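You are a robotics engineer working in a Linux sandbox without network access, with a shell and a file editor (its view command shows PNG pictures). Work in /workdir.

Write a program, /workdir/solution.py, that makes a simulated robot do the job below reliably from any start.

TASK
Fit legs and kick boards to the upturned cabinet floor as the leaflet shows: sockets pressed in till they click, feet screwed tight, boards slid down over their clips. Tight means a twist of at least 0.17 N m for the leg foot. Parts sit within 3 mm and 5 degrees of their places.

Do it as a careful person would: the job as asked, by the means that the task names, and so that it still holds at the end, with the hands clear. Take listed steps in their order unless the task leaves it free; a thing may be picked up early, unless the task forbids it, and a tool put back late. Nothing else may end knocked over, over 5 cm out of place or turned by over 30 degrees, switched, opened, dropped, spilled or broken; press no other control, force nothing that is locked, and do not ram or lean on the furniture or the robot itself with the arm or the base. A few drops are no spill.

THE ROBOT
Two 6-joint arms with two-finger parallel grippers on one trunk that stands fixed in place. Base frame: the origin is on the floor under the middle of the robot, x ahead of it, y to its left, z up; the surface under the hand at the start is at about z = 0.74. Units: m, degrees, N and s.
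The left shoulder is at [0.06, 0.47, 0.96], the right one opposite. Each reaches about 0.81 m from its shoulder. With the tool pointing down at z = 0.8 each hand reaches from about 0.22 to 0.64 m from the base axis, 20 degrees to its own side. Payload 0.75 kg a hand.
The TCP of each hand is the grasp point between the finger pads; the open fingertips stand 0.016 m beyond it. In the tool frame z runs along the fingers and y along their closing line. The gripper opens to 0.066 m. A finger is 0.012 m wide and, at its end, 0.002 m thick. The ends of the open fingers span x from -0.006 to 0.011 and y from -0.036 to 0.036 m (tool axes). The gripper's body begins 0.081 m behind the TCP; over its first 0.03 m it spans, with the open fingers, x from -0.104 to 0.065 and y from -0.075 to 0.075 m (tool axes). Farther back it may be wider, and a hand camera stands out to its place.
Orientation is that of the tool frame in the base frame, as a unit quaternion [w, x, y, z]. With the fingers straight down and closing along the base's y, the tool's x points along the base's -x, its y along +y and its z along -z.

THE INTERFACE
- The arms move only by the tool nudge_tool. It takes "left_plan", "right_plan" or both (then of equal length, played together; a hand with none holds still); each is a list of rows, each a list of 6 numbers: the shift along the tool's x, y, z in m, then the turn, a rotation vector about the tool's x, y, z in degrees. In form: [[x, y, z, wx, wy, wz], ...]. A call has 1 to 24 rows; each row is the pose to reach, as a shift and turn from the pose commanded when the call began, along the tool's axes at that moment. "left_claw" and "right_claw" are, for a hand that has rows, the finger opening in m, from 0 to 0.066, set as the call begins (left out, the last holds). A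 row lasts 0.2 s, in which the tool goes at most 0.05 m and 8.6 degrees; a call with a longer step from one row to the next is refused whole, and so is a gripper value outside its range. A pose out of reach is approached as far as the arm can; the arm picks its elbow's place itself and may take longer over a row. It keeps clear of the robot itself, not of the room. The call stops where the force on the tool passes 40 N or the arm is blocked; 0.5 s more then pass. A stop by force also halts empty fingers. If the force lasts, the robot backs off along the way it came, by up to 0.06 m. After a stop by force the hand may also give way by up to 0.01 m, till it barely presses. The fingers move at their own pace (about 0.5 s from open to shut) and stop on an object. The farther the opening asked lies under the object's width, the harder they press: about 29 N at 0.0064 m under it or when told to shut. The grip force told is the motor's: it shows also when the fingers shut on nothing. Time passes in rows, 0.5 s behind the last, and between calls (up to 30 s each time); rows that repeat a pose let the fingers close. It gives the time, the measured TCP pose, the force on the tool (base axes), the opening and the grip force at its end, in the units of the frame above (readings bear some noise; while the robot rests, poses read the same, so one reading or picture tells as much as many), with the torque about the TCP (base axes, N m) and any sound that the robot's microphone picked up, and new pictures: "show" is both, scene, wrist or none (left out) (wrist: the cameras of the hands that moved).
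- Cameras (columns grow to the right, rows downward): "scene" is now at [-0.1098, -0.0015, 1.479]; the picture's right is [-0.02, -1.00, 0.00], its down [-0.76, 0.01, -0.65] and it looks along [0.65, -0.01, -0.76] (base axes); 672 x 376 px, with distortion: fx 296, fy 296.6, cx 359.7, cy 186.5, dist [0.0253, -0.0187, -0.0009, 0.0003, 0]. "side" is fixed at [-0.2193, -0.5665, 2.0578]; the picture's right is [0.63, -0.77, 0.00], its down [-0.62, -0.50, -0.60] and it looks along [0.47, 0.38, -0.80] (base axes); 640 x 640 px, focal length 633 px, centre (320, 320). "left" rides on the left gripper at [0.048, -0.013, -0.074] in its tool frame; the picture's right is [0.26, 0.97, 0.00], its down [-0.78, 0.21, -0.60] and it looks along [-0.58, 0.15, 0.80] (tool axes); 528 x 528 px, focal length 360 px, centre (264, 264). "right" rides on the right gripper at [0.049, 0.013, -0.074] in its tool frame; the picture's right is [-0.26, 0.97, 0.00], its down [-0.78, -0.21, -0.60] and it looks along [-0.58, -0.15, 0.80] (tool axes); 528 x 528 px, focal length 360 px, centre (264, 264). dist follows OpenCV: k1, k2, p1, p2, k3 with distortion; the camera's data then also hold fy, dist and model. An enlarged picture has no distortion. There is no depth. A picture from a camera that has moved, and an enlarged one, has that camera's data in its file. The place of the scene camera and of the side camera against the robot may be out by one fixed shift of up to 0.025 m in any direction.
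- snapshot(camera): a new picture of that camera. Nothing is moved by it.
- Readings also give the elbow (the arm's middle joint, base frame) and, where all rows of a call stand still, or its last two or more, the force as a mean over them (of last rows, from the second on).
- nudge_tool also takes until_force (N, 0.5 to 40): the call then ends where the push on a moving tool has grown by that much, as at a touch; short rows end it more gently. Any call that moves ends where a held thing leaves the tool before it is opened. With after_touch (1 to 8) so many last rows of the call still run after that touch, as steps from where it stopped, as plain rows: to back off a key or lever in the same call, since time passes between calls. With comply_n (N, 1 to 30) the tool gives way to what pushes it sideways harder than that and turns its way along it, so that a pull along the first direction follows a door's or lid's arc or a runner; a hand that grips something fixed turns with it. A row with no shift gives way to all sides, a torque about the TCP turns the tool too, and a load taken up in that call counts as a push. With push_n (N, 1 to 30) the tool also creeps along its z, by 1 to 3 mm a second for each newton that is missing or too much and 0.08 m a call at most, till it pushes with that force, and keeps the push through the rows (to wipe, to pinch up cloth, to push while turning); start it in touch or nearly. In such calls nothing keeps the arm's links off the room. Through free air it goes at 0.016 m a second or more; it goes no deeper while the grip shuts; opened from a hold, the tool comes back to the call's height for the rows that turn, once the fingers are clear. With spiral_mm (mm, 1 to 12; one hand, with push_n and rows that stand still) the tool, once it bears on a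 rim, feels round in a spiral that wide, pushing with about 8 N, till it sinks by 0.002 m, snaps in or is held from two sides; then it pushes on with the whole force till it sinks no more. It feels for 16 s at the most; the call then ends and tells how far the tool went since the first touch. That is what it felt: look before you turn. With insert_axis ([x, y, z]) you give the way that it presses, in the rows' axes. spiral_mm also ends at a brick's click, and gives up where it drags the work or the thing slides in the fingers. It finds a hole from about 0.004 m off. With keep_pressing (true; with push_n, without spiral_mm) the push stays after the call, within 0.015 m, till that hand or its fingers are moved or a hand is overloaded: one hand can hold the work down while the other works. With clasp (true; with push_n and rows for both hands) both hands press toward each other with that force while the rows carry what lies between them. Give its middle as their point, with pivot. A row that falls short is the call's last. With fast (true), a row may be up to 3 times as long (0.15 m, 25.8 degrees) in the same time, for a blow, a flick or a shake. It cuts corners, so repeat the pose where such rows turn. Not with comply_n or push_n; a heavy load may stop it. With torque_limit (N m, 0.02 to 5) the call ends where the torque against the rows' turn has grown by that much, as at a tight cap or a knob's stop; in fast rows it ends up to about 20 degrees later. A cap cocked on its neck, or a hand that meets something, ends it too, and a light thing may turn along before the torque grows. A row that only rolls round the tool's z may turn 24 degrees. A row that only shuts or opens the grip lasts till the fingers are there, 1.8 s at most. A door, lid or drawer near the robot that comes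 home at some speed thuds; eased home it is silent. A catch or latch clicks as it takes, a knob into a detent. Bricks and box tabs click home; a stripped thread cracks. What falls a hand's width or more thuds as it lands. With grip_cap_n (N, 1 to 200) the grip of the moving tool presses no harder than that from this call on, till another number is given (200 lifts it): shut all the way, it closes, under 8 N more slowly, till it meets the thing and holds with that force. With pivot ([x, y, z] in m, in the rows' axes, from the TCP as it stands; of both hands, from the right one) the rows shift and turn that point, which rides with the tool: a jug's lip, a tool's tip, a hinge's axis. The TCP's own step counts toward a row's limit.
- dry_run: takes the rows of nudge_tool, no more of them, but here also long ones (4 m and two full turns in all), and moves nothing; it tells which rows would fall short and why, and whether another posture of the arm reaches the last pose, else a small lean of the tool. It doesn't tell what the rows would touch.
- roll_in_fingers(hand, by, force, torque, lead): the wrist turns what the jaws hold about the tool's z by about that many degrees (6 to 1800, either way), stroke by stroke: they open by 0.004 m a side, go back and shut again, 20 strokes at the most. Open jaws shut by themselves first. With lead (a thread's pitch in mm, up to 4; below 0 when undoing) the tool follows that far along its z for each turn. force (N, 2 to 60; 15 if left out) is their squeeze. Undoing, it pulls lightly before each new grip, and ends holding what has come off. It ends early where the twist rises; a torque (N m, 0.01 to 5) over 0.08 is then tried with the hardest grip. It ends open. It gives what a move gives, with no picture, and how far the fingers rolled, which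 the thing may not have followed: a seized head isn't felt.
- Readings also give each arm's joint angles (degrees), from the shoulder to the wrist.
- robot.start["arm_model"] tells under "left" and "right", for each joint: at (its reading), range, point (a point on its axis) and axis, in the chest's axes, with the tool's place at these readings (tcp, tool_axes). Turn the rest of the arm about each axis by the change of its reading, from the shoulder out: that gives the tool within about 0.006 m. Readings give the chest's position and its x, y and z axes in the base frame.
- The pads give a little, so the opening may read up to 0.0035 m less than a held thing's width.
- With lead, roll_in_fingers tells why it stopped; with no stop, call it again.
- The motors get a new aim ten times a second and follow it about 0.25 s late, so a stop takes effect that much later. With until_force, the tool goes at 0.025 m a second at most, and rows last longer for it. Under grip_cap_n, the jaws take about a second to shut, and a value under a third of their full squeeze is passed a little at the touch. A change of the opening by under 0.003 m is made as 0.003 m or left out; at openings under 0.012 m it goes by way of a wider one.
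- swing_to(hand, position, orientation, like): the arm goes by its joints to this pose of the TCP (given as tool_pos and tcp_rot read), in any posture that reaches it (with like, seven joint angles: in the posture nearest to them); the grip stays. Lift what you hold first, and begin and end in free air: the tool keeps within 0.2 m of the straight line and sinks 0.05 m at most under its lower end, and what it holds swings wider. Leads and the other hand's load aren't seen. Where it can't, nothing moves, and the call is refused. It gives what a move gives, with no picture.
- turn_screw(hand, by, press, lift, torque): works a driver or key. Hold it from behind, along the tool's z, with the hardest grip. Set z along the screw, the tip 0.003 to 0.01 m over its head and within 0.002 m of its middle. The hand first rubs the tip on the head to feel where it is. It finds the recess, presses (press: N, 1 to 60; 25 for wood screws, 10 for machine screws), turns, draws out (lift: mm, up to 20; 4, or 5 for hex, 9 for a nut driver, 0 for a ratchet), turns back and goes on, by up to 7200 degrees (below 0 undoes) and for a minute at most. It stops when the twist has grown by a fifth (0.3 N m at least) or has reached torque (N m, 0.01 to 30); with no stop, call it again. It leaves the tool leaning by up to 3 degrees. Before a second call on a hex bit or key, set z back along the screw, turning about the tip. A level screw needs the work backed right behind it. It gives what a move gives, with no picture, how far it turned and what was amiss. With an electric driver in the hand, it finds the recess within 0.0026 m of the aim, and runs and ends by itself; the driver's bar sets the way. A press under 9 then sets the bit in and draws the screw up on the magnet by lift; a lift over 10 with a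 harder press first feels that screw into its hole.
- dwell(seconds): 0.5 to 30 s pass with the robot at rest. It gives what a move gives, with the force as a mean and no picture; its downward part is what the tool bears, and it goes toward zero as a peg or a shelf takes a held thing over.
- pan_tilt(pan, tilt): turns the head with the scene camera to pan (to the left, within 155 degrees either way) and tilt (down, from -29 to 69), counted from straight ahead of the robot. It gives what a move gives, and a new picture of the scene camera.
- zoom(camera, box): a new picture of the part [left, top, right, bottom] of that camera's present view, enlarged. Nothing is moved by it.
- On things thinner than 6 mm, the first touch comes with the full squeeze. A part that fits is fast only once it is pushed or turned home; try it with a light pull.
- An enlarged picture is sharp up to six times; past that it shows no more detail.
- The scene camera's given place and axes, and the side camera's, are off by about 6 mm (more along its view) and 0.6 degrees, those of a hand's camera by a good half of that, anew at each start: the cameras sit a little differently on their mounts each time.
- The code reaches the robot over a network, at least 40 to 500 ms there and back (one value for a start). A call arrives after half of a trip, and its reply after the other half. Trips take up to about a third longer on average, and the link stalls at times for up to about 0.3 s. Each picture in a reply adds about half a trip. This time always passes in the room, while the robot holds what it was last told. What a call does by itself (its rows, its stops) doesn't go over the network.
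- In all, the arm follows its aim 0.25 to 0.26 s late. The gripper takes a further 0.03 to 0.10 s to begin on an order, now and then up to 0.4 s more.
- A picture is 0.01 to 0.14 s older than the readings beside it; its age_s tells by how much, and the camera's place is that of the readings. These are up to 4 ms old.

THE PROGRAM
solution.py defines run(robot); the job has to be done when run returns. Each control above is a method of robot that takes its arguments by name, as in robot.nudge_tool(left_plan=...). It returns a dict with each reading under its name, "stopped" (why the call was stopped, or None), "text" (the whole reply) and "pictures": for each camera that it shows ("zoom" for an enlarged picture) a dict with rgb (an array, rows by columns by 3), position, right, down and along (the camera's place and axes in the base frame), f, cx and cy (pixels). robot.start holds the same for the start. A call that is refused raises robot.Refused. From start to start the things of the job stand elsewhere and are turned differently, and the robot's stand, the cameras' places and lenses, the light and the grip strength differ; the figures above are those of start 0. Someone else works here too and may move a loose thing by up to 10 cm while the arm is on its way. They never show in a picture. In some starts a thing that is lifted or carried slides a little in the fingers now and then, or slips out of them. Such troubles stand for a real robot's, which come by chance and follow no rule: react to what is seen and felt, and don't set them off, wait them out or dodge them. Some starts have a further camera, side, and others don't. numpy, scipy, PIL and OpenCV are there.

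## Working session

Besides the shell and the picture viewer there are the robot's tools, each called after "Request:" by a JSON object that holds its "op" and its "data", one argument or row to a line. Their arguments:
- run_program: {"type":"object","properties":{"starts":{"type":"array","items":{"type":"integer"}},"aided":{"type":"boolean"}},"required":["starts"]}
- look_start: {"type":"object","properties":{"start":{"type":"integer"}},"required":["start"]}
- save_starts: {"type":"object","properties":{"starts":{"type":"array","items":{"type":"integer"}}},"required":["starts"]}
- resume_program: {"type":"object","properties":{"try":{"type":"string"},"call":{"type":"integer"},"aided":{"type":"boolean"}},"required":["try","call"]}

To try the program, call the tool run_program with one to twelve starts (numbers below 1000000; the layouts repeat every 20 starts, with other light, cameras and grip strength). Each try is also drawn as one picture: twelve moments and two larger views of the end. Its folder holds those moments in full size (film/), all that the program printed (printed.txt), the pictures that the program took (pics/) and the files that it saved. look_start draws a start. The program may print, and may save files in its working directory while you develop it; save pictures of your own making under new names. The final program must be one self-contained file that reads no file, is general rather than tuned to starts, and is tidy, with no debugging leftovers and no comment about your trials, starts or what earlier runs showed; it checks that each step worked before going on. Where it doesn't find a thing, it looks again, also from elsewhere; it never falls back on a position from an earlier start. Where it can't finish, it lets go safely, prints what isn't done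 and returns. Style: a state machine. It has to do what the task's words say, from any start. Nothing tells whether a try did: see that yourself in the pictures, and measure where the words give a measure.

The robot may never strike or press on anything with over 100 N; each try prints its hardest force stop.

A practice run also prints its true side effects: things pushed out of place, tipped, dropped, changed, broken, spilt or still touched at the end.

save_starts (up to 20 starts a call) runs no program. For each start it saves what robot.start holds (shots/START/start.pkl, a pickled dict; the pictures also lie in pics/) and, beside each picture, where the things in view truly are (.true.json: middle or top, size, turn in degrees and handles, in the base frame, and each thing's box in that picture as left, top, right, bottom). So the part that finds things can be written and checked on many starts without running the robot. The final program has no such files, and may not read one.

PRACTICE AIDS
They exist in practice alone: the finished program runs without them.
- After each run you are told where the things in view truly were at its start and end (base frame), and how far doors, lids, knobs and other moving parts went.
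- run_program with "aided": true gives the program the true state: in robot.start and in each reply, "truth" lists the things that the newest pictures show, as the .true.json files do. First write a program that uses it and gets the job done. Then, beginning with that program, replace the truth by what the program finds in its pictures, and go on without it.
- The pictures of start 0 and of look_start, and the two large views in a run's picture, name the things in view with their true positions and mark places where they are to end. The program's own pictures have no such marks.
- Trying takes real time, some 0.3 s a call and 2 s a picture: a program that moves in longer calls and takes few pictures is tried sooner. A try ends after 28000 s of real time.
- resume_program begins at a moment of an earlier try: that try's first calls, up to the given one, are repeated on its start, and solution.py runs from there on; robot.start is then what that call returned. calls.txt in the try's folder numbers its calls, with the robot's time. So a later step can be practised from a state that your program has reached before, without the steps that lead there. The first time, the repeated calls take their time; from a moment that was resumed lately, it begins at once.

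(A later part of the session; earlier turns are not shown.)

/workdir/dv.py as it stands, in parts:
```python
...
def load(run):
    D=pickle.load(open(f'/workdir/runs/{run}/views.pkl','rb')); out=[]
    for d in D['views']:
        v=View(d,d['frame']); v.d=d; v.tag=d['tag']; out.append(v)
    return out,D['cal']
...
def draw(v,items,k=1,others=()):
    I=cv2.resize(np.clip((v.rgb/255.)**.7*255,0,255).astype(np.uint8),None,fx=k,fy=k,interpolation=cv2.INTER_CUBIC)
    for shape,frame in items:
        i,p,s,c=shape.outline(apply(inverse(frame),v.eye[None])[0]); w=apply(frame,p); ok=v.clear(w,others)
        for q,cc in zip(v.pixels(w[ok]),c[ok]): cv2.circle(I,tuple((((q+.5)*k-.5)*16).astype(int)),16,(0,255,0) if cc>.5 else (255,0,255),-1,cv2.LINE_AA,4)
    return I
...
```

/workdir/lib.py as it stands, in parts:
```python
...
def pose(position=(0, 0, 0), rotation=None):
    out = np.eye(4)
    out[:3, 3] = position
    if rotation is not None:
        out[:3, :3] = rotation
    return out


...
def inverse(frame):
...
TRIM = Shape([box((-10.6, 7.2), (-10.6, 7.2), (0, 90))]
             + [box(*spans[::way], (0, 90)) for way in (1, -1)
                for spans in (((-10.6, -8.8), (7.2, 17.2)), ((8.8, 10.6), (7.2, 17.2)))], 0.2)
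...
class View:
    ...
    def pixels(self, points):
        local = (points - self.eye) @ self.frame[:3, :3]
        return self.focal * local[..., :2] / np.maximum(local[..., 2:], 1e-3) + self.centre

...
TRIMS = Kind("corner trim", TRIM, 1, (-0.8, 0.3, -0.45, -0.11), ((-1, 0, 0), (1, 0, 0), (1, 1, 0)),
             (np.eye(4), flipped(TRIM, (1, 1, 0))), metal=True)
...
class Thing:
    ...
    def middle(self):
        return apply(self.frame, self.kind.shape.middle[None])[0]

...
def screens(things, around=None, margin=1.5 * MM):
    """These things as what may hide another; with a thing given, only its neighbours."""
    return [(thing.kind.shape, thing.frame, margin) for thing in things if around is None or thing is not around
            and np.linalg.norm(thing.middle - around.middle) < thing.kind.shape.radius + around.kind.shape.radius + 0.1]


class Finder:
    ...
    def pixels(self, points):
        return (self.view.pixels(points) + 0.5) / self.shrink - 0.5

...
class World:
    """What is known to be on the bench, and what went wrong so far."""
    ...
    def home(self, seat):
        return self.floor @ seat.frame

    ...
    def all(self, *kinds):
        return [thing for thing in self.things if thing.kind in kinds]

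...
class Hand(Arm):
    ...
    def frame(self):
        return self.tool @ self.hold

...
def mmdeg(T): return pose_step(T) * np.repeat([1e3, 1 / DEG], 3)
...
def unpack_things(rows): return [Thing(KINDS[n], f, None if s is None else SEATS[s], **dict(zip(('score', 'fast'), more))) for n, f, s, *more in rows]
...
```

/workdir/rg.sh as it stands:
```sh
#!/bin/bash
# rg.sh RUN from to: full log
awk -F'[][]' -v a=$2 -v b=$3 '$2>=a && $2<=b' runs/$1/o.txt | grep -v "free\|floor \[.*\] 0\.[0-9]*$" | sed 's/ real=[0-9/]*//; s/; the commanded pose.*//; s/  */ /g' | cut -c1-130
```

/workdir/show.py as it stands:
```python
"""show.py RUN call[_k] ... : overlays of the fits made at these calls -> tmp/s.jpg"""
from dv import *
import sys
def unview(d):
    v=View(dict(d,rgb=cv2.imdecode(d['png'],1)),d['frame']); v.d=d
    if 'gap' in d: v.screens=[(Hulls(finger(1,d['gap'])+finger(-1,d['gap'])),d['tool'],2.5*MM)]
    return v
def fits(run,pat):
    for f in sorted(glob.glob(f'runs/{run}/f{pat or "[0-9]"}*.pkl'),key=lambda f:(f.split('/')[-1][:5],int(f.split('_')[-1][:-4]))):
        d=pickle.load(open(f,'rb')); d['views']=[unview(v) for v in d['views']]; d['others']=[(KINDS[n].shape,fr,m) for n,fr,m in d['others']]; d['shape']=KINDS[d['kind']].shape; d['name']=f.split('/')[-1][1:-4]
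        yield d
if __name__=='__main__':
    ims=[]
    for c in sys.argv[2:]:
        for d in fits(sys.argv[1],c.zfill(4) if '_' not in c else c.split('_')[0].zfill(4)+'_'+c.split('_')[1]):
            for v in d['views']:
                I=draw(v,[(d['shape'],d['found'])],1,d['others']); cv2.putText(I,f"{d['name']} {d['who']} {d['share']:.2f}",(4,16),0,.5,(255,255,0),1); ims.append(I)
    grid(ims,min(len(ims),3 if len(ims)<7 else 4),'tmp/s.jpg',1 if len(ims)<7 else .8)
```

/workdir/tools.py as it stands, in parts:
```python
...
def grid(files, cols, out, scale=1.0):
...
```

```bash
cd /workdir && ./rg.sh 032_start58 100 300 | cut -c1-150 | head -150
```

```text
[100] to -2.5 F0: [-0.6 0.4 0. 0.1 0. 0. ] [-4. 6. 5.]
[107] == socket #1 right at [407. 5. 778.] tilt 45 cost 1.1 t=202 mem=280
[110] seen [-1.2 1.3 0. 0. 0. -0.3] 0.79
[115] in hand [ 1.18 -0.33 0.09 0.03 0.22 0.11] gap 39.8 0.84
[119] in hand [-0.1 0.03 0.04 -0.06 -0.14 -0.05] gap 39.8 0.85
[120] entry [ 1.72 -0.06 -0.87 -0.21] tilt 45 [ 49. 64. 47. -46. 44. -104.]
[121] to 0.0 F0: [ 0. 4.1 6. 0.6 -0.5 0.3] [-1. -2. 1.]
[122] to 0.0 F0: [-1.9 0.4 3.3 -0.4 0.2 0.2] [-7. -6. 3.]
[123] to 0.0 F0: [ 0.5 0.6 5.6 0.1 -0.3 -0.1] [-3. -2. 3.]
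[124] to -5.5 F1: [ 3.5 3. 5.5 0.3 -1. 0.3] [-4. -3. 9.]
[125] to 0.0 F0: [-0.4 0.5 5.2 -0.1 -0. 0.2] [-7. -7. 6.]
[126] to -5.5 F1: [ 2.5 1.7 3.7 0.1 -0.9 0.1] [-9. -8. 11.]
[127] to 0.0 F0: [ 0.8 0.3 4.8 0.1 -0.1 0.1] [-4. -3. 3.]
[128] to -5.5 F1: [ 2.7 0.9 0.6 0.2 -0.5 -0.1] [-4. -5. 6.]
[129] to 0.0 F0: [ 0.3 -1.9 2. -0.2 0.1 -0.3] [-5. -5. 3.]
[130] to 0.0 F0: [ 0.3 -2.4 2.6 -0.5 0.2 -0.4] [-7. -7. 4.]
[131] to 0.0 F0: [ 1. -1.9 2.8 0.1 0.2 -0.1] [-8. -6. 3.]
[132] to -5.5 F1: [ 3.7 0.5 -0.5 0.1 -0.6 0.3] [-6. -5. 7.]
[133] to 0.0 F0: [ 0.7 -1.8 1. 0. 0.3 -0.2] [-4. -3. 2.]
[134] to 0.0 F0: [-0.1 -2.6 1.9 -0.4 0.4 -0.3] [-5. -5. 2.]
[135] to 0.0 F0: [ 2. 0.9 5.3 0.4 -0.4 0.1] [-2. -4. 1.]
[136] to -5.5 F1: [ 4.1 3.4 4.6 0.6 -1.1 0.2] [-4. -5. 7.]
[137] to 0.0 F0: [ 0.6 0.7 5. 0.2 -0.4 0.2] [-5. -6. 4.]
[138] to 0.0 F0: [ 0.4 0.7 5.1 0.1 -0.1 0. ] [-3. -4. 2.]
[139] to 0.0 F0: [ 0.9 1.7 5. 0.2 -0.4 0.2] [-3. -4. 3.]
[140] to -5.5 F1: [ 2.9 2.8 4.4 0.4 -0.9 0.6] [-4. -4. 8.]
[141] to 0.0 F0: [ 0.5 0.5 4.9 -0. -0. 0.1] [-5. -5. 2.]
[142] to -5.5 F1: [ 3.6 3.6 4.7 0.4 -1. 0.5] [-4. -4. 8.]
[143] to 0.0 F0: [-0.3 0.3 4.8 0.2 0.1 -0.2] [-5. -6. 3.]
[144] to -5.5 F1: [ 0.1 -1.3 -0.5 -0.2 -0.3 -0.1] [-8. -8. 9.]
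[145] to 10.0 F0: [-3.3 -4.5 -0.1 -0.2 1.1 -0.3] [ 6. 8. -6.]
[147] in hand [-3.07 -0.06 2.41 0.22 0.14 0.02] gap 39.8 0.86
[148] >>> Setback: the floor was not made out past the socket.
[149] set down at [ 323. -475. 740.]
[153] in hand [-0.04 0.06 0.06 -0.02 0.1 -0.02] gap 39.8 0.85
[154] to 0.0 F0: [ 1.8 -1.3 -0.4 -0.1 -0.2 -0.3] [-2. 0. 2.]
[155] to -2.5 F0: [ 0.1 -0.5 -0.1 0.1 0. -0.1] [-3. -1. 8.]
[162] == inspect t=338 mem=280
[164] == socket #1 right at [ 323. -475. 760.] tilt 40 cost 0.8 t=338 mem=280
[166] seen [ 1. -0.3 0. 0. 0. -0. ] 0.86
[171] in hand [ 0.38 -0.2 0.04 -0.12 -0.22 0.04] gap 39.8 0.87
[176] in hand [ 0.01 -0.18 -0.06 0.17 -0.07 0.14] gap 39.8 0.87
[177] entry [ 1.5 -0.08 -0.39 -0.24] tilt 40 [ 48. 61. 49. -40. 46. -109.]
[178] to 0.0 F0: [-1. 0.8 3.2 -0.1 0. 0.1] [-1. -2. 0.]
[179] to -5.5 F1: [ 1.8 3.2 0.4 0.5 -0.7 0.1] [-6. -5. 6.]
[180] to 0.0 F0: [ 0.4 2.8 4.5 0.4 -0.2 0.4] [-0. -0. 1.]
[181] to 0.0 F0: [-1.6 -1.8 1.7 -0.6 0.3 0. ] [-3. -4. 1.]
[182] to 0.0 F0: [-0.6 -0.9 1. -0.2 -0. -0.2] [-2. -4. 1.]
[183] to -5.5 F1: [ 2.1 2.6 0.5 0.5 -0.6 -0. ] [-5. -4. 5.]
[184] to 0.0 F0: [ 1.1 2.7 7. 0.5 -0.2 0.2] [0. 0. 1.]
[185] to 0.0 F0: [ 1.3 0.9 5.4 0.3 -0.3 -0.2] [0. 0. 1.]
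[186] to 0.0 F0: [-1.5 -1.2 1.6 -0.1 0.5 -0.1] [-2. -3. 2.]
[187] to -5.5 F1: [ 2.8 1.2 0.3 0.3 -0.6 -0.1] [-6. -6. 4.]
[188] to 0.0 F0: [ 1.5 1.3 3.2 0.4 -0.2 0. ] [1. 2. 1.]
[189] to 0.0 F0: [ 1.2 -1.7 2.6 -0.4 -0.2 0.1] [-2. -2. 2.]
[190] to 0.0 F0: [-0.4 -1.2 2.1 -0.1 0.3 -0.1] [-3. -2. 1.]
[191] to -5.5 F1: [ 4.6 2.6 0.6 0.6 -0.9 -0. ] [0. 3. 4.]
[192] to 0.0 F0: [ 0.2 -0.7 3.9 -0.1 0.3 -0. ] [-2. -2. 1.]
[193] to -5.5 F1: [ 2.9 1.3 0.4 0.4 -0.7 -0.2] [-3. -2. 4.]
[194] to 0.0 F0: [-0. -0.3 2.5 0.2 0.1 -0.2] [-4. -5. 1.]
[195] to -5.5 F1: [ 1.8 1.3 0.3 0.3 -0.4 0.2] [-4. -4. 4.]
[196] to 0.0 F0: [ 1.1 1. 5. 0.1 -0.2 0.4] [-1. -2. 2.]
[197] to -5.5 F1: [ 4.1 2.6 0.4 0.6 -0.8 -0.1] [-1. -0. 4.]
[198] to 0.0 F0: [ 0.6 -0.7 5.7 0.2 -0.2 -0.3] [-1. -1. 1.]
[199] to -5.5 F1: [ 2.5 1.1 0.3 0.3 -0.5 0.1] [-4. -4. 4.]
[200] to 10.0 F0: [ 0.9 -1. 10.7 -0. 0. -0.3] [ 4. 4. -3.]
[202] in hand [ 0.07 -0.01 0. 0.08 0.1 0. ] gap 39.8 0.86
[203] entry [ 1.63 0.21 -0.19 -0.22] tilt 40 [ 48. 62. 49. -40. 46. -109.]
[204] to 0.0 F0: [-0.5 1. 4.1 0. 0.1 0.3] [-2. -1. 1.]
[205] to -5.5 F1: [ 2.6 1.5 0.1 0.3 -0.6 -0.2] [-4. -5. 5.]
[206] to 0.0 F0: [-0.5 -0.2 3.8 0.1 0.1 -0.3] [-2. -2. 1.]
[207] to -5.5 F1: [ 2.4 1.5 0.1 0.4 -0.7 -0.1] [-3. -2. 5.]
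[208] to 0.0 F0: [-1.4 -1.3 0.1 -0.2 0.4 -0.2] [-5. -6. 0.]
[209] to 0.0 F0: [ 1.2 2.2 6.7 0.2 -0.3 0.3] [-1. 0. 1.]
[210] to 0.0 F0: [ 0.4 0.7 4.3 0.2 -0.1 -0. ] [-1. -1. 1.]
[211] to -5.5 F1: [ 3.2 1. 0.1 0.3 -0.7 -0.1] [-3. -4. 5.]
[212] to 0.0 F0: [ 1.3 0.4 4.6 0.1 -0. -0.1] [-0. -1. 2.]
[213] to -5.5 F1: [ 4.4 2.2 0.2 0.4 -0.8 -0. ] [-1. -0. 4.]
[214] to 0.0 F0: [ 1.3 -1.5 4.1 0.1 -0.5 -0.4] [ 0. -1. 2.]
[215] to 0.0 F0: [-1.6 -1.8 0.7 -0.5 0.4 0.2] [-3. -4. 1.]
[216] to 0.0 F0: [-1.4 -0.9 2.4 0.1 0.3 -0.2] [-3. -2. 2.]
[217] to -5.5 F1: [ 2.9 1.8 0.2 0.3 -0.7 -0.2] [-6. -6. 4.]
[218] to 0.0 F0: [ 0. 0.2 3.9 0.1 -0.3 0.1] [-3. -3. 1.]
[219] to 0.0 F0: [-0.4 0.4 3.7 -0.1 0.1 0.1] [-2. -1. 0.]
[220] to 0.0 F0: [-0.5 0.5 4.8 0. 0. 0.2] [-1. 1. 2.]
[221] to -5.5 F1: [ 3. 2.1 0.3 0.3 -0.8 0.2] [0. 0. 4.]
[222] to 0.0 F0: [-0.2 -0.5 2.1 -0.3 0.3 -0.1] [-3. -4. 0.]
[223] to 0.0 F0: [ 2. 3.2 6.4 0.5 -0.3 0.3] [1. 0. 1.]
[224] to 0.0 F0: [ 0.6 0.5 3.4 -0.2 0.2 -0.1] [-1. -2. 1.]
[225] to -5.5 F1: [ 3.3 2. 0.3 0.2 -0.7 -0. ] [-5. -6. 6.]
[226] to 0.0 F0: [-0.5 -1.2 3.2 0.1 -0.1 -0.3] [-1. -1. 1.]
[227] to -5.5 F1: [ 1.8 0.7 0.1 0.4 -0.6 -0.1] [-6. -7. 6.]
[228] to 10.0 F0: [-0.2 -1.2 8.9 -0.1 0.1 -0.3] [ 2. 4. -3.]
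[230] in hand [-0. -0.01 -0.05 0.04 -0.04 -0.03] gap 39.8 0.87
[231] entry [ 1.55 0.15 -0.56 -0.12] tilt 40 [ 48. 62. 49. -40. 46. -109.]
[232] to 0.0 F0: [-1.2 -0.7 0.5 -0.4 0.1 0.2] [-3. -3. 2.]
[233] to 0.0 F0: [-1.5 0.1 2.6 -0.2 0.2 0.3] [-4. -4. 1.]
[234] to 0.0 F0: [ 0.6 1.7 4.3 0.4 -0.2 -0.2] [-2. -2. 2.]
[235] to -5.5 F1: [ 3.1 3.2 0.7 0.6 -0.8 0.1] [-1. 0. 3.]
[236] to 0.0 F0: [-1.6 -1.2 1.9 -0.3 0.5 -0.1] [-4. -5. 2.]
[237] to 0.0 F0: [ 1.3 0.1 5.5 0. -0.4 0.1] [-1. -2. 2.]
[238] to 0.0 F0: [-0.3 -0.7 1.6 -0. 0.1 -0.1] [-2. -2. 1.]
[239] to -5.5 F1: [ 3.3 3.3 0.8 0.8 -0.8 0. ] [-0. 1. 3.]
[240] to 0.0 F0: [-0.2 -1.5 2.4 -0.2 0.2 -0.1] [-3. -4. 2.]
[241] to 0.0 F0: [ 1.3 1.5 4.8 0.3 -0.2 0.3] [-0. 0. 1.]
[242] to 0.0 F0: [ 0.9 -0.3 4.8 0. -0.1 -0. ] [-1. -1. 1.]
[243] to -5.5 F1: [ 2.6 1.5 0.6 0.5 -0.6 0. ] [-4. -5. 5.]
[244] to 0.0 F0: [-0.5 0.5 1.3 -0.1 0.5 0.2] [-3. -4. 2.]
[245] to 0.0 F0: [ 2.5 1.4 5.8 0.3 -0.3 -0. ] [-1. -2. 2.]
[246] to 0.0 F0: [ 1.8 -0.5 2.3 -0.3 -0. -0.1] [-4. -4. 0.]
[247] to -5.5 F1: [ 4.3 2.1 0.6 0.6 -0.6 -0.3] [-4. -4. 4.]
[248] to 0.0 F0: [-0.4 -3.2 1.9 -0.4 0.2 -0.5] [-4. -6. 2.]
[249] to 0.0 F0: [ 0.9 0.1 4.3 0.3 -0.2 -0. ] [-4. -5. 2.]
[250] to 0.0 F0: [-1.3 -0.3 2.9 -0.2 0.2 -0.2] [-4. -4. 1.]
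[251] to -5.5 F1: [ 1.4 3.5 0.7 0.7 -0.7 0.1] [-3. -3. 3.]
[252] to 0.0 F0: [-0.5 2.7 5.1 0.4 -0.3 0.3] [1. 0. 1.]
[253] to 0.0 F0: [-0.2 1.7 6.3 0.4 -0.4 0.2] [1. 1. 1.]
[254] to 0.0 F0: [-1.1 -0.6 2.9 -0.3 0.2 0. ] [-3. -2. 1.]
[255] to -5.5 F1: [ 3. 0.8 0.4 0.6 -0.5 -0.1] [-6. -4. 4.]
[256] to 0.0 F0: [ 1.2 -2. 2. -0.5 0.3 -0.3] [-3. -4. 2.]
[257] to 0.0 F0: [ 1.4 -0.8 1.3 -0.1 0.2 -0.3] [-5. -4. 1.]
[258] to 0.0 F0: [ 1.8 -0.3 2.9 -0.2 0.1 -0. ] [-3. -4. 1.]
[259] to -5.5 F1: [ 4.7 3.9 0.7 0.8 -0.8 0.1] [-2. -2. 4.]
[260] to 0.0 F0: [ 0.7 -0. 7.4 0.4 -0.4 0.1] [ 1. -0. 2.]
[261] to 0.0 F0: [-0.4 -0.4 4.5 0.5 -0.4 0.1] [0. 0. 1.]
[262] to 0.0 F0: [-2.2 -3.6 0.6 -0.3 0.1 -0.1] [-2. -3. 1.]
[263] to -5.5 F1: [ 1.9 1.3 0.6 0.5 -0.7 0. ] [-1. -1. 3.]
[264] to 10.0 F0: [ 0. 1.1 12.2 0.2 0.1 -0. ] [ 5. 4. -3.]
[264] >>> Setback: the socket would not go in.
[265] set down at [ 323. -475. 740.]
[269] in hand [ 0.01 0.02 -0.09 -0.01 0.01 0.05] gap 39.8 0.87
[270] to 0.0 F0: [ 1.4 -1.8 0.2 -0. -0.1 -0.2] [-2. 1. 1.]
[271] to -2.5 F0: [ 2.5 -1.1 0.1 0. -0.5 -0.3] [-3. -1. 13.]
[277] == inspect t=635 mem=280
[279] == socket #1 right at [ 323. -475. 760.] tilt 35 cost 1.0 t=635 mem=280
[282] seen [ 3.3 -0.2 0. 0. 0. -0.1] 0.85
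[287] in hand [-0.89 -0.13 0.03 -0.43 0.28 0.32] gap 39.8 0.77
[290] in hand [-0.5 -0.15 3.19 0.33 -2.52 -0.22] gap 39.8 0.77
[291] entry [ 0.39 -0.26 0.31 -0.15] tilt 33 [ 46. 64. 39. -28. 54. 59.]
[292] to 0.0 F0: [-3.2 1.3 0.5 -0.5 0.1 0.4] [-2. -3. 1.]
[293] to 0.0 F0: [ 1.4 -0.7 4.3 0.1 -0.1 -0. ] [-0. -1. 2.]
[294] to 0.0 F0: [ 0.8 0.4 4.8 0.4 -0. -0. ] [0. 0. 2.]
[295] to -5.5 F1: [ 3.8 1.7 4.8 0.5 -1. -0.3] [-8. -7. 9.]
[296] to 0.0 F0: [ 1.5 -0.4 4.3 0.2 -0.2 0. ] [-3. -3. 3.]
[297] to 0.0 F0: [ 1. -1.3 4.6 -0. -0.1 -0.1] [1. 1. 1.]
[298] to 0.0 F0: [ 1.2 -2.1 5.2 -0.3 -0.2 -0.3] [-6. -5. 4.]
[299] to -5.5 F1: [ 3.3 4.2 5.2 0.7 -0.9 0.1] [-6. -6. 9.]
[300] to 0.0 F0: [ 0.5 2.1 5.2 0.1 -0.3 0.3] [-1. 0. 4.]
```

```bash
cd /workdir && cat dv.py | head -60; cat tmp/headtrim.py | head -50; cat src/p3_vision.py
```

```text
from lib import *
import pickle
from tools import grid
np.set_printoptions(precision=2, suppress=True, linewidth=170)
def load(run):
    D=pickle.load(open(f'/workdir/runs/{run}/views.pkl','rb')); out=[]
    for d in D['views']:
        v=View(d,d['frame']); v.d=d; v.tag=d['tag']; out.append(v)
    return out,D['cal']
def fingers(v,m=1.0*MM):
    if 'gap' in v.d and v.tag!='hand': v.screens=[(Hulls(finger(1,v.d['gap'])+finger(-1,v.d['gap'])),v.d['tool'],m)]
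def draw(v,items,k=1,others=()):
    I=cv2.resize(np.clip((v.rgb/255.)**.7*255,0,255).astype(np.uint8),None,fx=k,fy=k,interpolation=cv2.INTER_CUBIC)
    for shape,frame in items:
        i,p,s,c=shape.outline(apply(inverse(frame),v.eye[None])[0]); w=apply(frame,p); ok=v.clear(w,others)
        for q,cc in zip(v.pixels(w[ok]),c[ok]): cv2.circle(I,tuple((((q+.5)*k-.5)*16).astype(int)),16,(0,255,0) if cc>.5 else (255,0,255),-1,cv2.LINE_AA,4)
    return I
KIND={'leg socket':(SOCKET,0),'leg post':(POST,0),'kick board clip':(CLIP,270),'leg foot':(FOOT,0),'corner trim':(TRIM,90),'long kick board':(LONG_BOARD,0),'short kick board':(SHORT_BOARD,0)}
def true_pose(t):
    S,k=KIND[t['name']]; return S,level_pose(*t['centre'],(t['yaw']+k)*DEG)@pose(-S.middle)
import glob, json
def L(s): return load(glob.glob(f'/workdir/runs/01[67]_start{s}')[0].split('/')[-1])
def truth(s):
    th={}
    for f in glob.glob(f'/workdir/shots/{s}/pics/*.true.json'):
        for t in json.load(open(f))['things']: th[(t['name'],tuple(t['centre']))]=t
    return list(th.values())
import sys; sys.path.insert(0,'/workdir')
from show import *
ims=[]
for run in sys.argv[1:]:
    v=unview(pickle.load(open(sorted(glob.glob(f'runs/{run}/ov*.pkl'))[-1],'rb')))
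    last=pickle.load(open(f'runs/{run}/log.pkl','rb'))['last']; T=unpack_things(last['things']); W=World(T[0].frame); W.things+=T[1:]
    for t in W.all(TRIMS):
        home=W.home(t.seat); oth=screens(W.things,t)
        f,s=locate(t.kind.shape,v,turned(t.kind.shape,home,(-6,-3,0,3,6)),disc(5*MM,1.2*MM),LEVEL,oth,5,blurs=FINE_BLURS[:4])
        mid=TRIM.middle[None]
        e=(apply(inverse(W.floor)@f,mid)-apply(t.seat.frame,mid))*1e3
        print(run[-2:],f'{s:.2f}',e[0].round(1),'yaw',round(heading(inverse(home)@f)/DEG,1), 'px/mm',round(v.focal/np.linalg.norm(v.eye-t.middle)*1e-3,2))
        I=draw(v,[(t.kind.shape,f)],1,oth); c=v.pixels(t.middle[None])[0].astype(int)
        ims.append(cv2.resize(np.hstack([X[c[1]-50:c[1]+50,c[0]-35:c[0]+35] for X in (v.rgb,I)]),None,fx=3,fy=3,interpolation=cv2.INTER_CUBIC))
grid(ims,3,'tmp/s.jpg',1)
# ---------------------------------------------------------------- pictures

def camera_pose(picture):
    return pose(picture["position"], Rotation.from_matrix(
        np.array([picture["right"], picture["down"], picture["along"]]).T).as_matrix())


class View:
    """A picture without distortion, and the true pose of its camera."""

    def __init__(self, picture, frame):
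        self.rgb, self.frame, self.focal = picture["rgb"], frame, picture["f"]
        self.centre = np.array([picture["cx"], picture["cy"]]) - 0.5
        self.size = np.array(self.rgb.shape[1::-1])
        self.screens, self.grains = [], {}

    def shades(self):
        return np.log(cv2.GaussianBlur(self.rgb.astype(np.float32), (0, 0), 0.7) + 14)

    def grain(self, shrink):
        """The doubled direction of the edges in a shrunk picture, weighted by their clearness."""
        if shrink not in self.grains:
            small = cv2.resize(self.shades, None, fx=1 / shrink, fy=1 / shrink, interpolation=cv2.INTER_AREA)
            dx, dy = (cv2.Scharr(small, -1, *way) / 32 for way in ((1, 0), (0, 1)))
            xx, xy, yy = (dx * dx).sum(2), (dx * dy).sum(2), (dy * dy).sum(2)
            self.grains[shrink] = cv2.GaussianBlur(np.dstack([xx - yy, 2 * xy]) / (xx + yy + 0.1 ** 2)[..., None], (0, 0), 0.7)
        return self.grains[shrink]

    def sample(self, image, pixels):
        flat = pixels.reshape(-1, pixels.shape[-2], 2).astype(np.float32)
        values = cv2.remap(image, flat, None, cv2.INTER_LINEAR, borderMode=cv2.BORDER_REPLICATE)
        return values.reshape(pixels.shape[:-1] + (-1,))

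    def clear(self, points, others=()):
        """Which points are in the picture, and hidden neither by the hand nor by other things."""
        seen = self.shows(self.pixels(points))
        for hulls, frame, margin in [*self.screens, *others]:
            back = inverse(frame)
            seen[seen] = ~hulls.hides(apply(back, points[seen]), apply(back, self.eye[None])[0], margin)
        return seen

    @property
    def eye(self):
        return self.frame[:3, 3]

    def pixels(self, points):
        local = (points - self.eye) @ self.frame[:3, :3]
        return self.focal * local[..., :2] / np.maximum(local[..., 2:], 1e-3) + self.centre

    def shows(self, pixels, margin=2):
        return ((pixels > margin) & (pixels < self.size - 1 - margin)).all(-1)

    def rays(self, pixels):
        flat = (pixels - self.centre) / self.focal
        return np.concatenate([flat, np.ones_like(flat[..., :1])], -1) @ self.frame[:3, :3].T

    @property
    def matrix(self):
        """Takes a ray in the base's axes to its pixel."""
        return np.array([[self.focal, 0, self.centre[0]], [0, self.focal, self.centre[1]], [0, 0, 1]]) @ self.frame[:3, :3].T

    def box(self, points, margin):
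        """The part of the picture to enlarge so as to take in these points."""
        pixels = np.clip(self.pixels(points), 0, self.size)
        spans = np.ptp(pixels, axis=0) + 2 * margin * self.focal / np.linalg.norm(np.mean(points, 0) - self.eye)
        half = np.clip((spans / self.size).max(), 1 / 6, 1) * self.size / 2
        middle = np.clip((pixels.min(0) + pixels.max(0)) / 2, half, self.size - half)
        return np.r_[middle - half, middle + half].round().astype(int).tolist()

    def on_level(self, pixels, height):
        rays = self.rays(pixels)
        return self.eye + rays * (height - self.eye[2]) / rays[..., 2:]


def dark_spots(view):
    """Centres of small dark spots on light wood."""
    grey = cv2.GaussianBlur(view.rgb[..., 0].astype(np.float32), (0, 0), 0.6)
    ground = cv2.morphologyEx(grey, cv2.MORPH_CLOSE, np.ones((25, 25), np.uint8))
    count, labels, stats, _ = cv2.connectedComponentsWithStats((grey < 0.68 * ground).astype(np.uint8))
    spots = []
    for label in range(1, count):
        x, y, w, h, area = stats[label]
        if not (8 <= area <= 500 and area > 0.55 * w * h
                and view.shows(np.array([[x, y], [x + w, y + h]]), 4).all()):
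            continue
        window = np.s_[y - 4:y + h + 4, x - 4:x + w + 4]
        spot = (labels[window] == label).astype(np.uint8)
        near = cv2.dilate(spot, np.ones((5, 5), np.uint8)) > 0
        ring = (cv2.dilate(spot, np.ones((9, 9), np.uint8)) > 0) & ~near
        level = np.median(grey[window][ring])
        weights = np.clip((0.95 * level - grey[window]) / (0.45 * level), 0, 1) * near
        if grey[window][ring].min() > 0.85 * level and weights.sum() > 3:
            spots.append((np.mgrid[window] * weights).sum((1, 2))[::-1] / weights.sum())
    return np.reshape(spots, (-1, 2))


def find_holes(view, least=11):
    """The camera's pose in the floor's frame, from the floor's sixteen holes; else None."""
    spots = dark_spots(view)
    if len(spots) < least:
        return None
    seen = view.on_level(spots, FLOOR_Z)[:, :2]
    pattern = HOLES[:, :2] @ axis_turn(2, np.arange(-21, 22, 3) * DEG)[:, :2, :2]
    guesses = (pattern[:, None] - pattern[:, :, None])[:, :, None] + seen[:, None]
    guesses = guesses.reshape(-1, len(HOLES), 2)
    misses = np.linalg.norm(guesses[:, :, None] - seen, axis=-1).min(2)
    for guess in guesses[np.argsort(np.minimum(misses, 14 * MM).sum(1))[:12]]:
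        for limit in (13 * MM, 8 * MM, 5 * MM):
            distances = np.linalg.norm(guess[:, None] - seen, axis=-1)
            nearest, hit = distances.argmin(1), distances.min(1) < limit
            plane = np.c_[HOLES[:, :2], np.ones(len(HOLES))]
            guess = plane @ np.linalg.lstsq(plane[hit], seen[nearest[hit]])[0]
        if len(set(nearest[hit])) < least:
            continue
        flat = (spots[nearest[hit]] - view.centre) / view.focal
        _, spin, place = cv2.solvePnP(HOLES[hit], flat, np.eye(3), None, flags=cv2.SOLVEPNP_IPPE)
        spin, place = cv2.solvePnPRefineLM(HOLES[hit], flat, np.eye(3), None, spin, place)
        floor = step_pose(np.r_[place.ravel(), spin.ravel()])
        local = apply(floor, HOLES[hit])
        if abs(local[:, :2] / local[:, 2:] - flat).max() * view.focal < 0.6:
            return inverse(floor)
    return None


class Trace:
    """A shape's edges in one view, each with the steps of colour that lie across it."""

    def __init__(self, view, shape, frame, reach, others=()):
        index, points, sideways, trust = shape.outline(apply(inverse(frame), view.eye[None])[0])
        seen = view.clear(apply(frame, points), others)
        self.view, self.index, self.points, self.trust = view, index[seen], points[seen], trust[seen]
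        self.sight = seen.sum() / max(1, len(seen))
        if not seen.any():
            return
        world = apply(frame, self.points)
        self.pixels = view.pixels(world)
        ways = unit(view.pixels(world + MM * shape.tangents[self.index] @ frame[:3, :3].T) - self.pixels)
        self.normals = ways[:, ::-1] * [1, -1]
        across = ((view.pixels(world + MM * sideways[seen] @ frame[:3, :3].T) - self.pixels) * self.normals).sum(1)
        self.normals *= np.where(across < 0, -1, 1)[:, None]
        self.scale = view.focal / np.median((world - view.eye) @ view.frame[:3, 2])
        steps = np.arange(-round(reach * self.scale) - 3, round(reach * self.scale) + 4)
        line = self.pixels[:, None] + steps[:, None] * self.normals[:, None]
        spread = max(1.0, 0.5 * MM * self.scale)
        profile = np.mean([view.sample(view.shades, line + k * spread * ways[:, None]) for k in (-1, 0, 1)], 0)
        slope = np.linalg.norm(profile[:, 2:] - profile[:, :-2], axis=-1) / 2
        before, here, after = slope[:, :-2], slope[:, 1:-1], slope[:, 2:]
        self.places = steps[2:-2] + np.clip((after - before) / np.maximum(4 * here - 2 * (before + after), 1e-6), -1, 1)
        self.strengths = (here > before) * (here >= after) * here ** 2 / (here ** 2 + 0.06 ** 2)

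    def misses(self, frame):
        return ((self.view.pixels(apply(frame, self.points)) - self.pixels) * self.normals).sum(1)

    def pull(self, frame, blur):
        """For each edge point, the way in metres to the likeliest step, and its weight."""
        gaps = self.places - self.misses(frame)[:, None]
        likely = self.strengths * np.exp(-0.5 * (gaps / max(blur * self.scale, 0.7)) ** 2)
        best = np.arange(len(gaps)), likely.argmax(1)
        return gaps[best] / self.scale, likely[best]


def edge_scores(view, shape, frame, shifts, coarse=MM, others=(), most=160):
    """How well the picture's edges suit a shape moved by each of these shifts."""
    index, points, _, trust = shape.outline(apply(inverse(frame), view.eye[None])[0])
    points = apply(frame, points)
    chosen = np.flatnonzero(view.clear(points, others))
    chosen = chosen[::len(chosen) // most + 1]
    if len(chosen) < 10:
        return np.zeros(len(shifts))
    points, trust = points[chosen], trust[chosen]
    ways = unit(view.pixels(points + MM * shape.tangents[index[chosen]] @ frame[:3, :3].T) - view.pixels(points))
    wanted = -np.c_[ways[:, 0] ** 2 - ways[:, 1] ** 2, 2 * ways.prod(1)] * trust[:, None] / trust.sum()
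    shrink = max(1, round(coarse * view.focal / np.linalg.norm(points.mean(0) - view.eye)))
    local, moves = ((points - view.eye) @ view.frame[:3, :3]).astype(np.float32), shifts @ view.frame[:3, :3]
    local = local + moves.astype(np.float32)[:, None]
    pixels = local[..., :2] / local[..., 2:] * np.float32(view.focal / shrink) + np.float32((view.centre + 0.5) / shrink - 0.5)
    return view.sample(view.grain(shrink), pixels).reshape(len(shifts), -1) @ wanted.ravel()


def disc(radius, step):
    """Level shifts on a grid within a radius."""
    ticks = np.arange(-(radius // step), radius // step + 1) * step
    shifts = np.array([[x, y, 0] for x in ticks for y in ticks])
    return shifts[np.linalg.norm(shifts, axis=1) <= radius]


def spun(frame, centre, spin):
    """A pose turned about a point by a turn given in the base's axes."""
    return pose(centre) @ spin @ pose(-centre) @ frame


def likely_poses(shape, view, frames, shifts, others=(), step=1.2 * MM):
    """Distinct poses from among these, each moved by each shift, the best suited and least moved first."""
    scores = np.array([edge_scores(view, shape, frame, shifts, step, others) for frame in frames])
    scores *= 1 - 0.05 * np.linalg.norm(shifts, axis=1) / abs(shifts).max()
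    corners = apply(np.array(frames), shape.corners[::1 + len(shape.corners) // 8])
    while scores.max() > -np.inf:
        which, where = np.unravel_index(scores.argmax(), scores.shape)
        yield pose(shifts[where]) @ frames[which]
        moves = (corners - corners[which])[:, None] + (shifts - shifts[where])[:, None]
        scores[(moves ** 2).sum(-1).max(-1) < (3 * step) ** 2] = -np.inf


def turned(shape, frame, angles, axis=UP):
    """A pose turned about the shape's middle by each of these angles in degrees."""
    centre = apply(frame, shape.middle[None])[0]
    return [spun(frame, centre, step_pose(np.r_[0, 0, 0, axis * angle * DEG])) for angle in angles]


def search_shape(shape, frame, view, radius, angles=(0,), others=(), step=1.2 * MM):
    """The best suited pose among level shifts and turns of a first guess."""
    return next(likely_poses(shape, view, turned(shape, frame, angles), disc(radius, step), others, step))


LEVEL = (0, 1, 5)
UPRIGHT = (0, 1, 2, 5)
FREE = (0, 1, 2, 3, 4, 5)


def fit_shape(shape, frame, view, free=LEVEL, blurs=(1.5, 0.8, 0.5, 0.3), others=(), slack=(5 * MM, 6 * DEG)):
    """Move a shape onto its edges in a view; give its pose and the share of edges found."""
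    basis = np.eye(6)[list(free)]
    middle = pose(apply(frame, shape.middle[None])[0])
    stiffness = np.diag((0.3 * MM / (basis @ np.repeat(slack, 3))) ** 2)
    values, start, share = np.zeros(len(basis)), inverse(middle) @ frame, 0.0

    def moved(values):
        return middle @ step_pose(values @ basis) @ start

    for blur in np.array(blurs) * MM:
        trace = Trace(view, shape, moved(values), 2.5 * blur, others)
        if len(trace.index) < 6:
            return frame, 0.0
        rates = np.array([trace.misses(moved(values + 1e-5 * step)) for step in np.eye(len(basis))]).T / (1e-5 * trace.scale)
        for _ in range(4):
            gaps, weights = trace.pull(moved(values), blur)
            weighted = rates.T * weights * trace.trust
            values = values + np.linalg.solve(weighted @ rates + stiffness, weighted @ gaps - stiffness @ values)
        share = np.average(weights, weights=trace.trust)
    return moved(values), share


def locate(shape, view, frames, shifts, free, others=(), tries=3, **options):
    """Fit a shape from its likeliest poses; give the best pose and its share of edges."""
    guesses = itertools.islice(likely_poses(shape, view, frames, shifts, others), tries)
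    return max((fit_shape(shape, guess, view, free, others=others, **options) for guess in guesses), key=lambda fit: fit[1])


def fit_leaning(shape, frame, view, others=()):
    """Fit a shape that may lean, with its lowest corner kept at its height."""
    free = fit_shape(shape, frame, view, FREE, (2, 1.5, 1, 0.5), others)[0]
    drop = apply(frame, shape.corners)[:, 2].min() - apply(free, shape.corners)[:, 2].min()
    ray = free[:3, 3] - view.eye
    return fit_shape(shape, pose(ray * drop / ray[2]) @ free, view, others=others)
```

```bash
cd /workdir && cat > tmp/zj.py <<'E'
import sys; sys.path.insert(0,'/workdir')
from show import *
ims=[]
for run in sys.argv[1:]:
    last=pickle.load(open(f'runs/{run}/log.pkl','rb'))['last']; T=unpack_things(last['things']); W=World(T[0].frame); W.things+=T[1:]
    t=W.all(TRIMS)[0]; home=W.home(t.seat); oth=screens(W.things,t)
    n=[int(l[1:].split(']')[0]) for l in open(f'runs/{run}/o.txt') if 'judge corner' in l][-1]
    v=unview(pickle.load(open(f'runs/{run}/z{n:04d}.pkl','rb')))
    c=v.pixels(t.middle[None])[0].astype(int); I=draw(v,[(TRIM,t.frame)],1,oth)
    s=np.s_[max(c[1]-110,0):max(c[1]-110,0)+220,c[0]-70:c[0]+70]
    g=[d for d in fits(run,'') if d['kind']=='corner trim' and d['who']=='gauge'][-1]
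    e=mmdeg(inverse(home@pose(TRIM.middle))@g['found']@pose(TRIM.middle))
    print(run,'gauge',g['name'],f"{g['share']:.2f}",e[[0,1,2,5]], 'head',mmdeg(inverse(home@pose(TRIM.middle))@t.frame@pose(TRIM.middle))[[0,1,5]],'px/mm',round(v.focal/np.linalg.norm(v.eye-t.middle)*1e-3,2))
    G=draw(g['views'][0],[(TRIM,g['found'])],1,g['others'])
    ims.append(np.hstack([cv2.resize(np.hstack([v.rgb[s],I[s]]),(560,440),interpolation=cv2.INTER_CUBIC),cv2.resize(G,(440,440))]))
grid(ims,2,'tmp/s.jpg',.9)
E
python3 tmp/zj.py 032_start44 032_start63 032_start29 032_start48 032_start65 032_start74 032_start31 032_start37
```

```text
032_start44 gauge 1015_162 0.88 [-0.72  0.67 -0.18 -5.22] head [-0.12  1.19 -1.54] px/mm 2.05
032_start63 gauge 1277_199 0.73 [-0.97 -1.14 -0.29  1.72] head [-0.71 -1.01  2.68] px/mm 2.08
032_start29 gauge 0988_153 0.82 [ 0.17  0.51 -0.3  -0.62] head [0.13 1.5  1.95] px/mm 2.02
032_start48 gauge 1151_171 0.80 [ 0.91 -1.15  0.44  1.08] head [ 0.89 -0.93  1.64] px/mm 1.86
032_start65 gauge 0946_145 0.81 [0.1  0.23 0.87 1.94] head [0.51 0.15 1.99] px/mm 2.13
032_start74 gauge 1096_163 0.86 [ 0.82 -1.36 -0.08 -0.9 ] head [ 0.41 -1.02 -0.16] px/mm 2.25
032_start31 gauge 1058_161 0.87 [-0.4   0.3  -0.29 -0.37] head [-0.08  0.13  0.36] px/mm 2.08
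032_start37 gauge 1115_164 0.94 [-0.26 -0.83 -2.1   0.45] head [ 0.39 -0.14  0.37] px/mm 1.87
```

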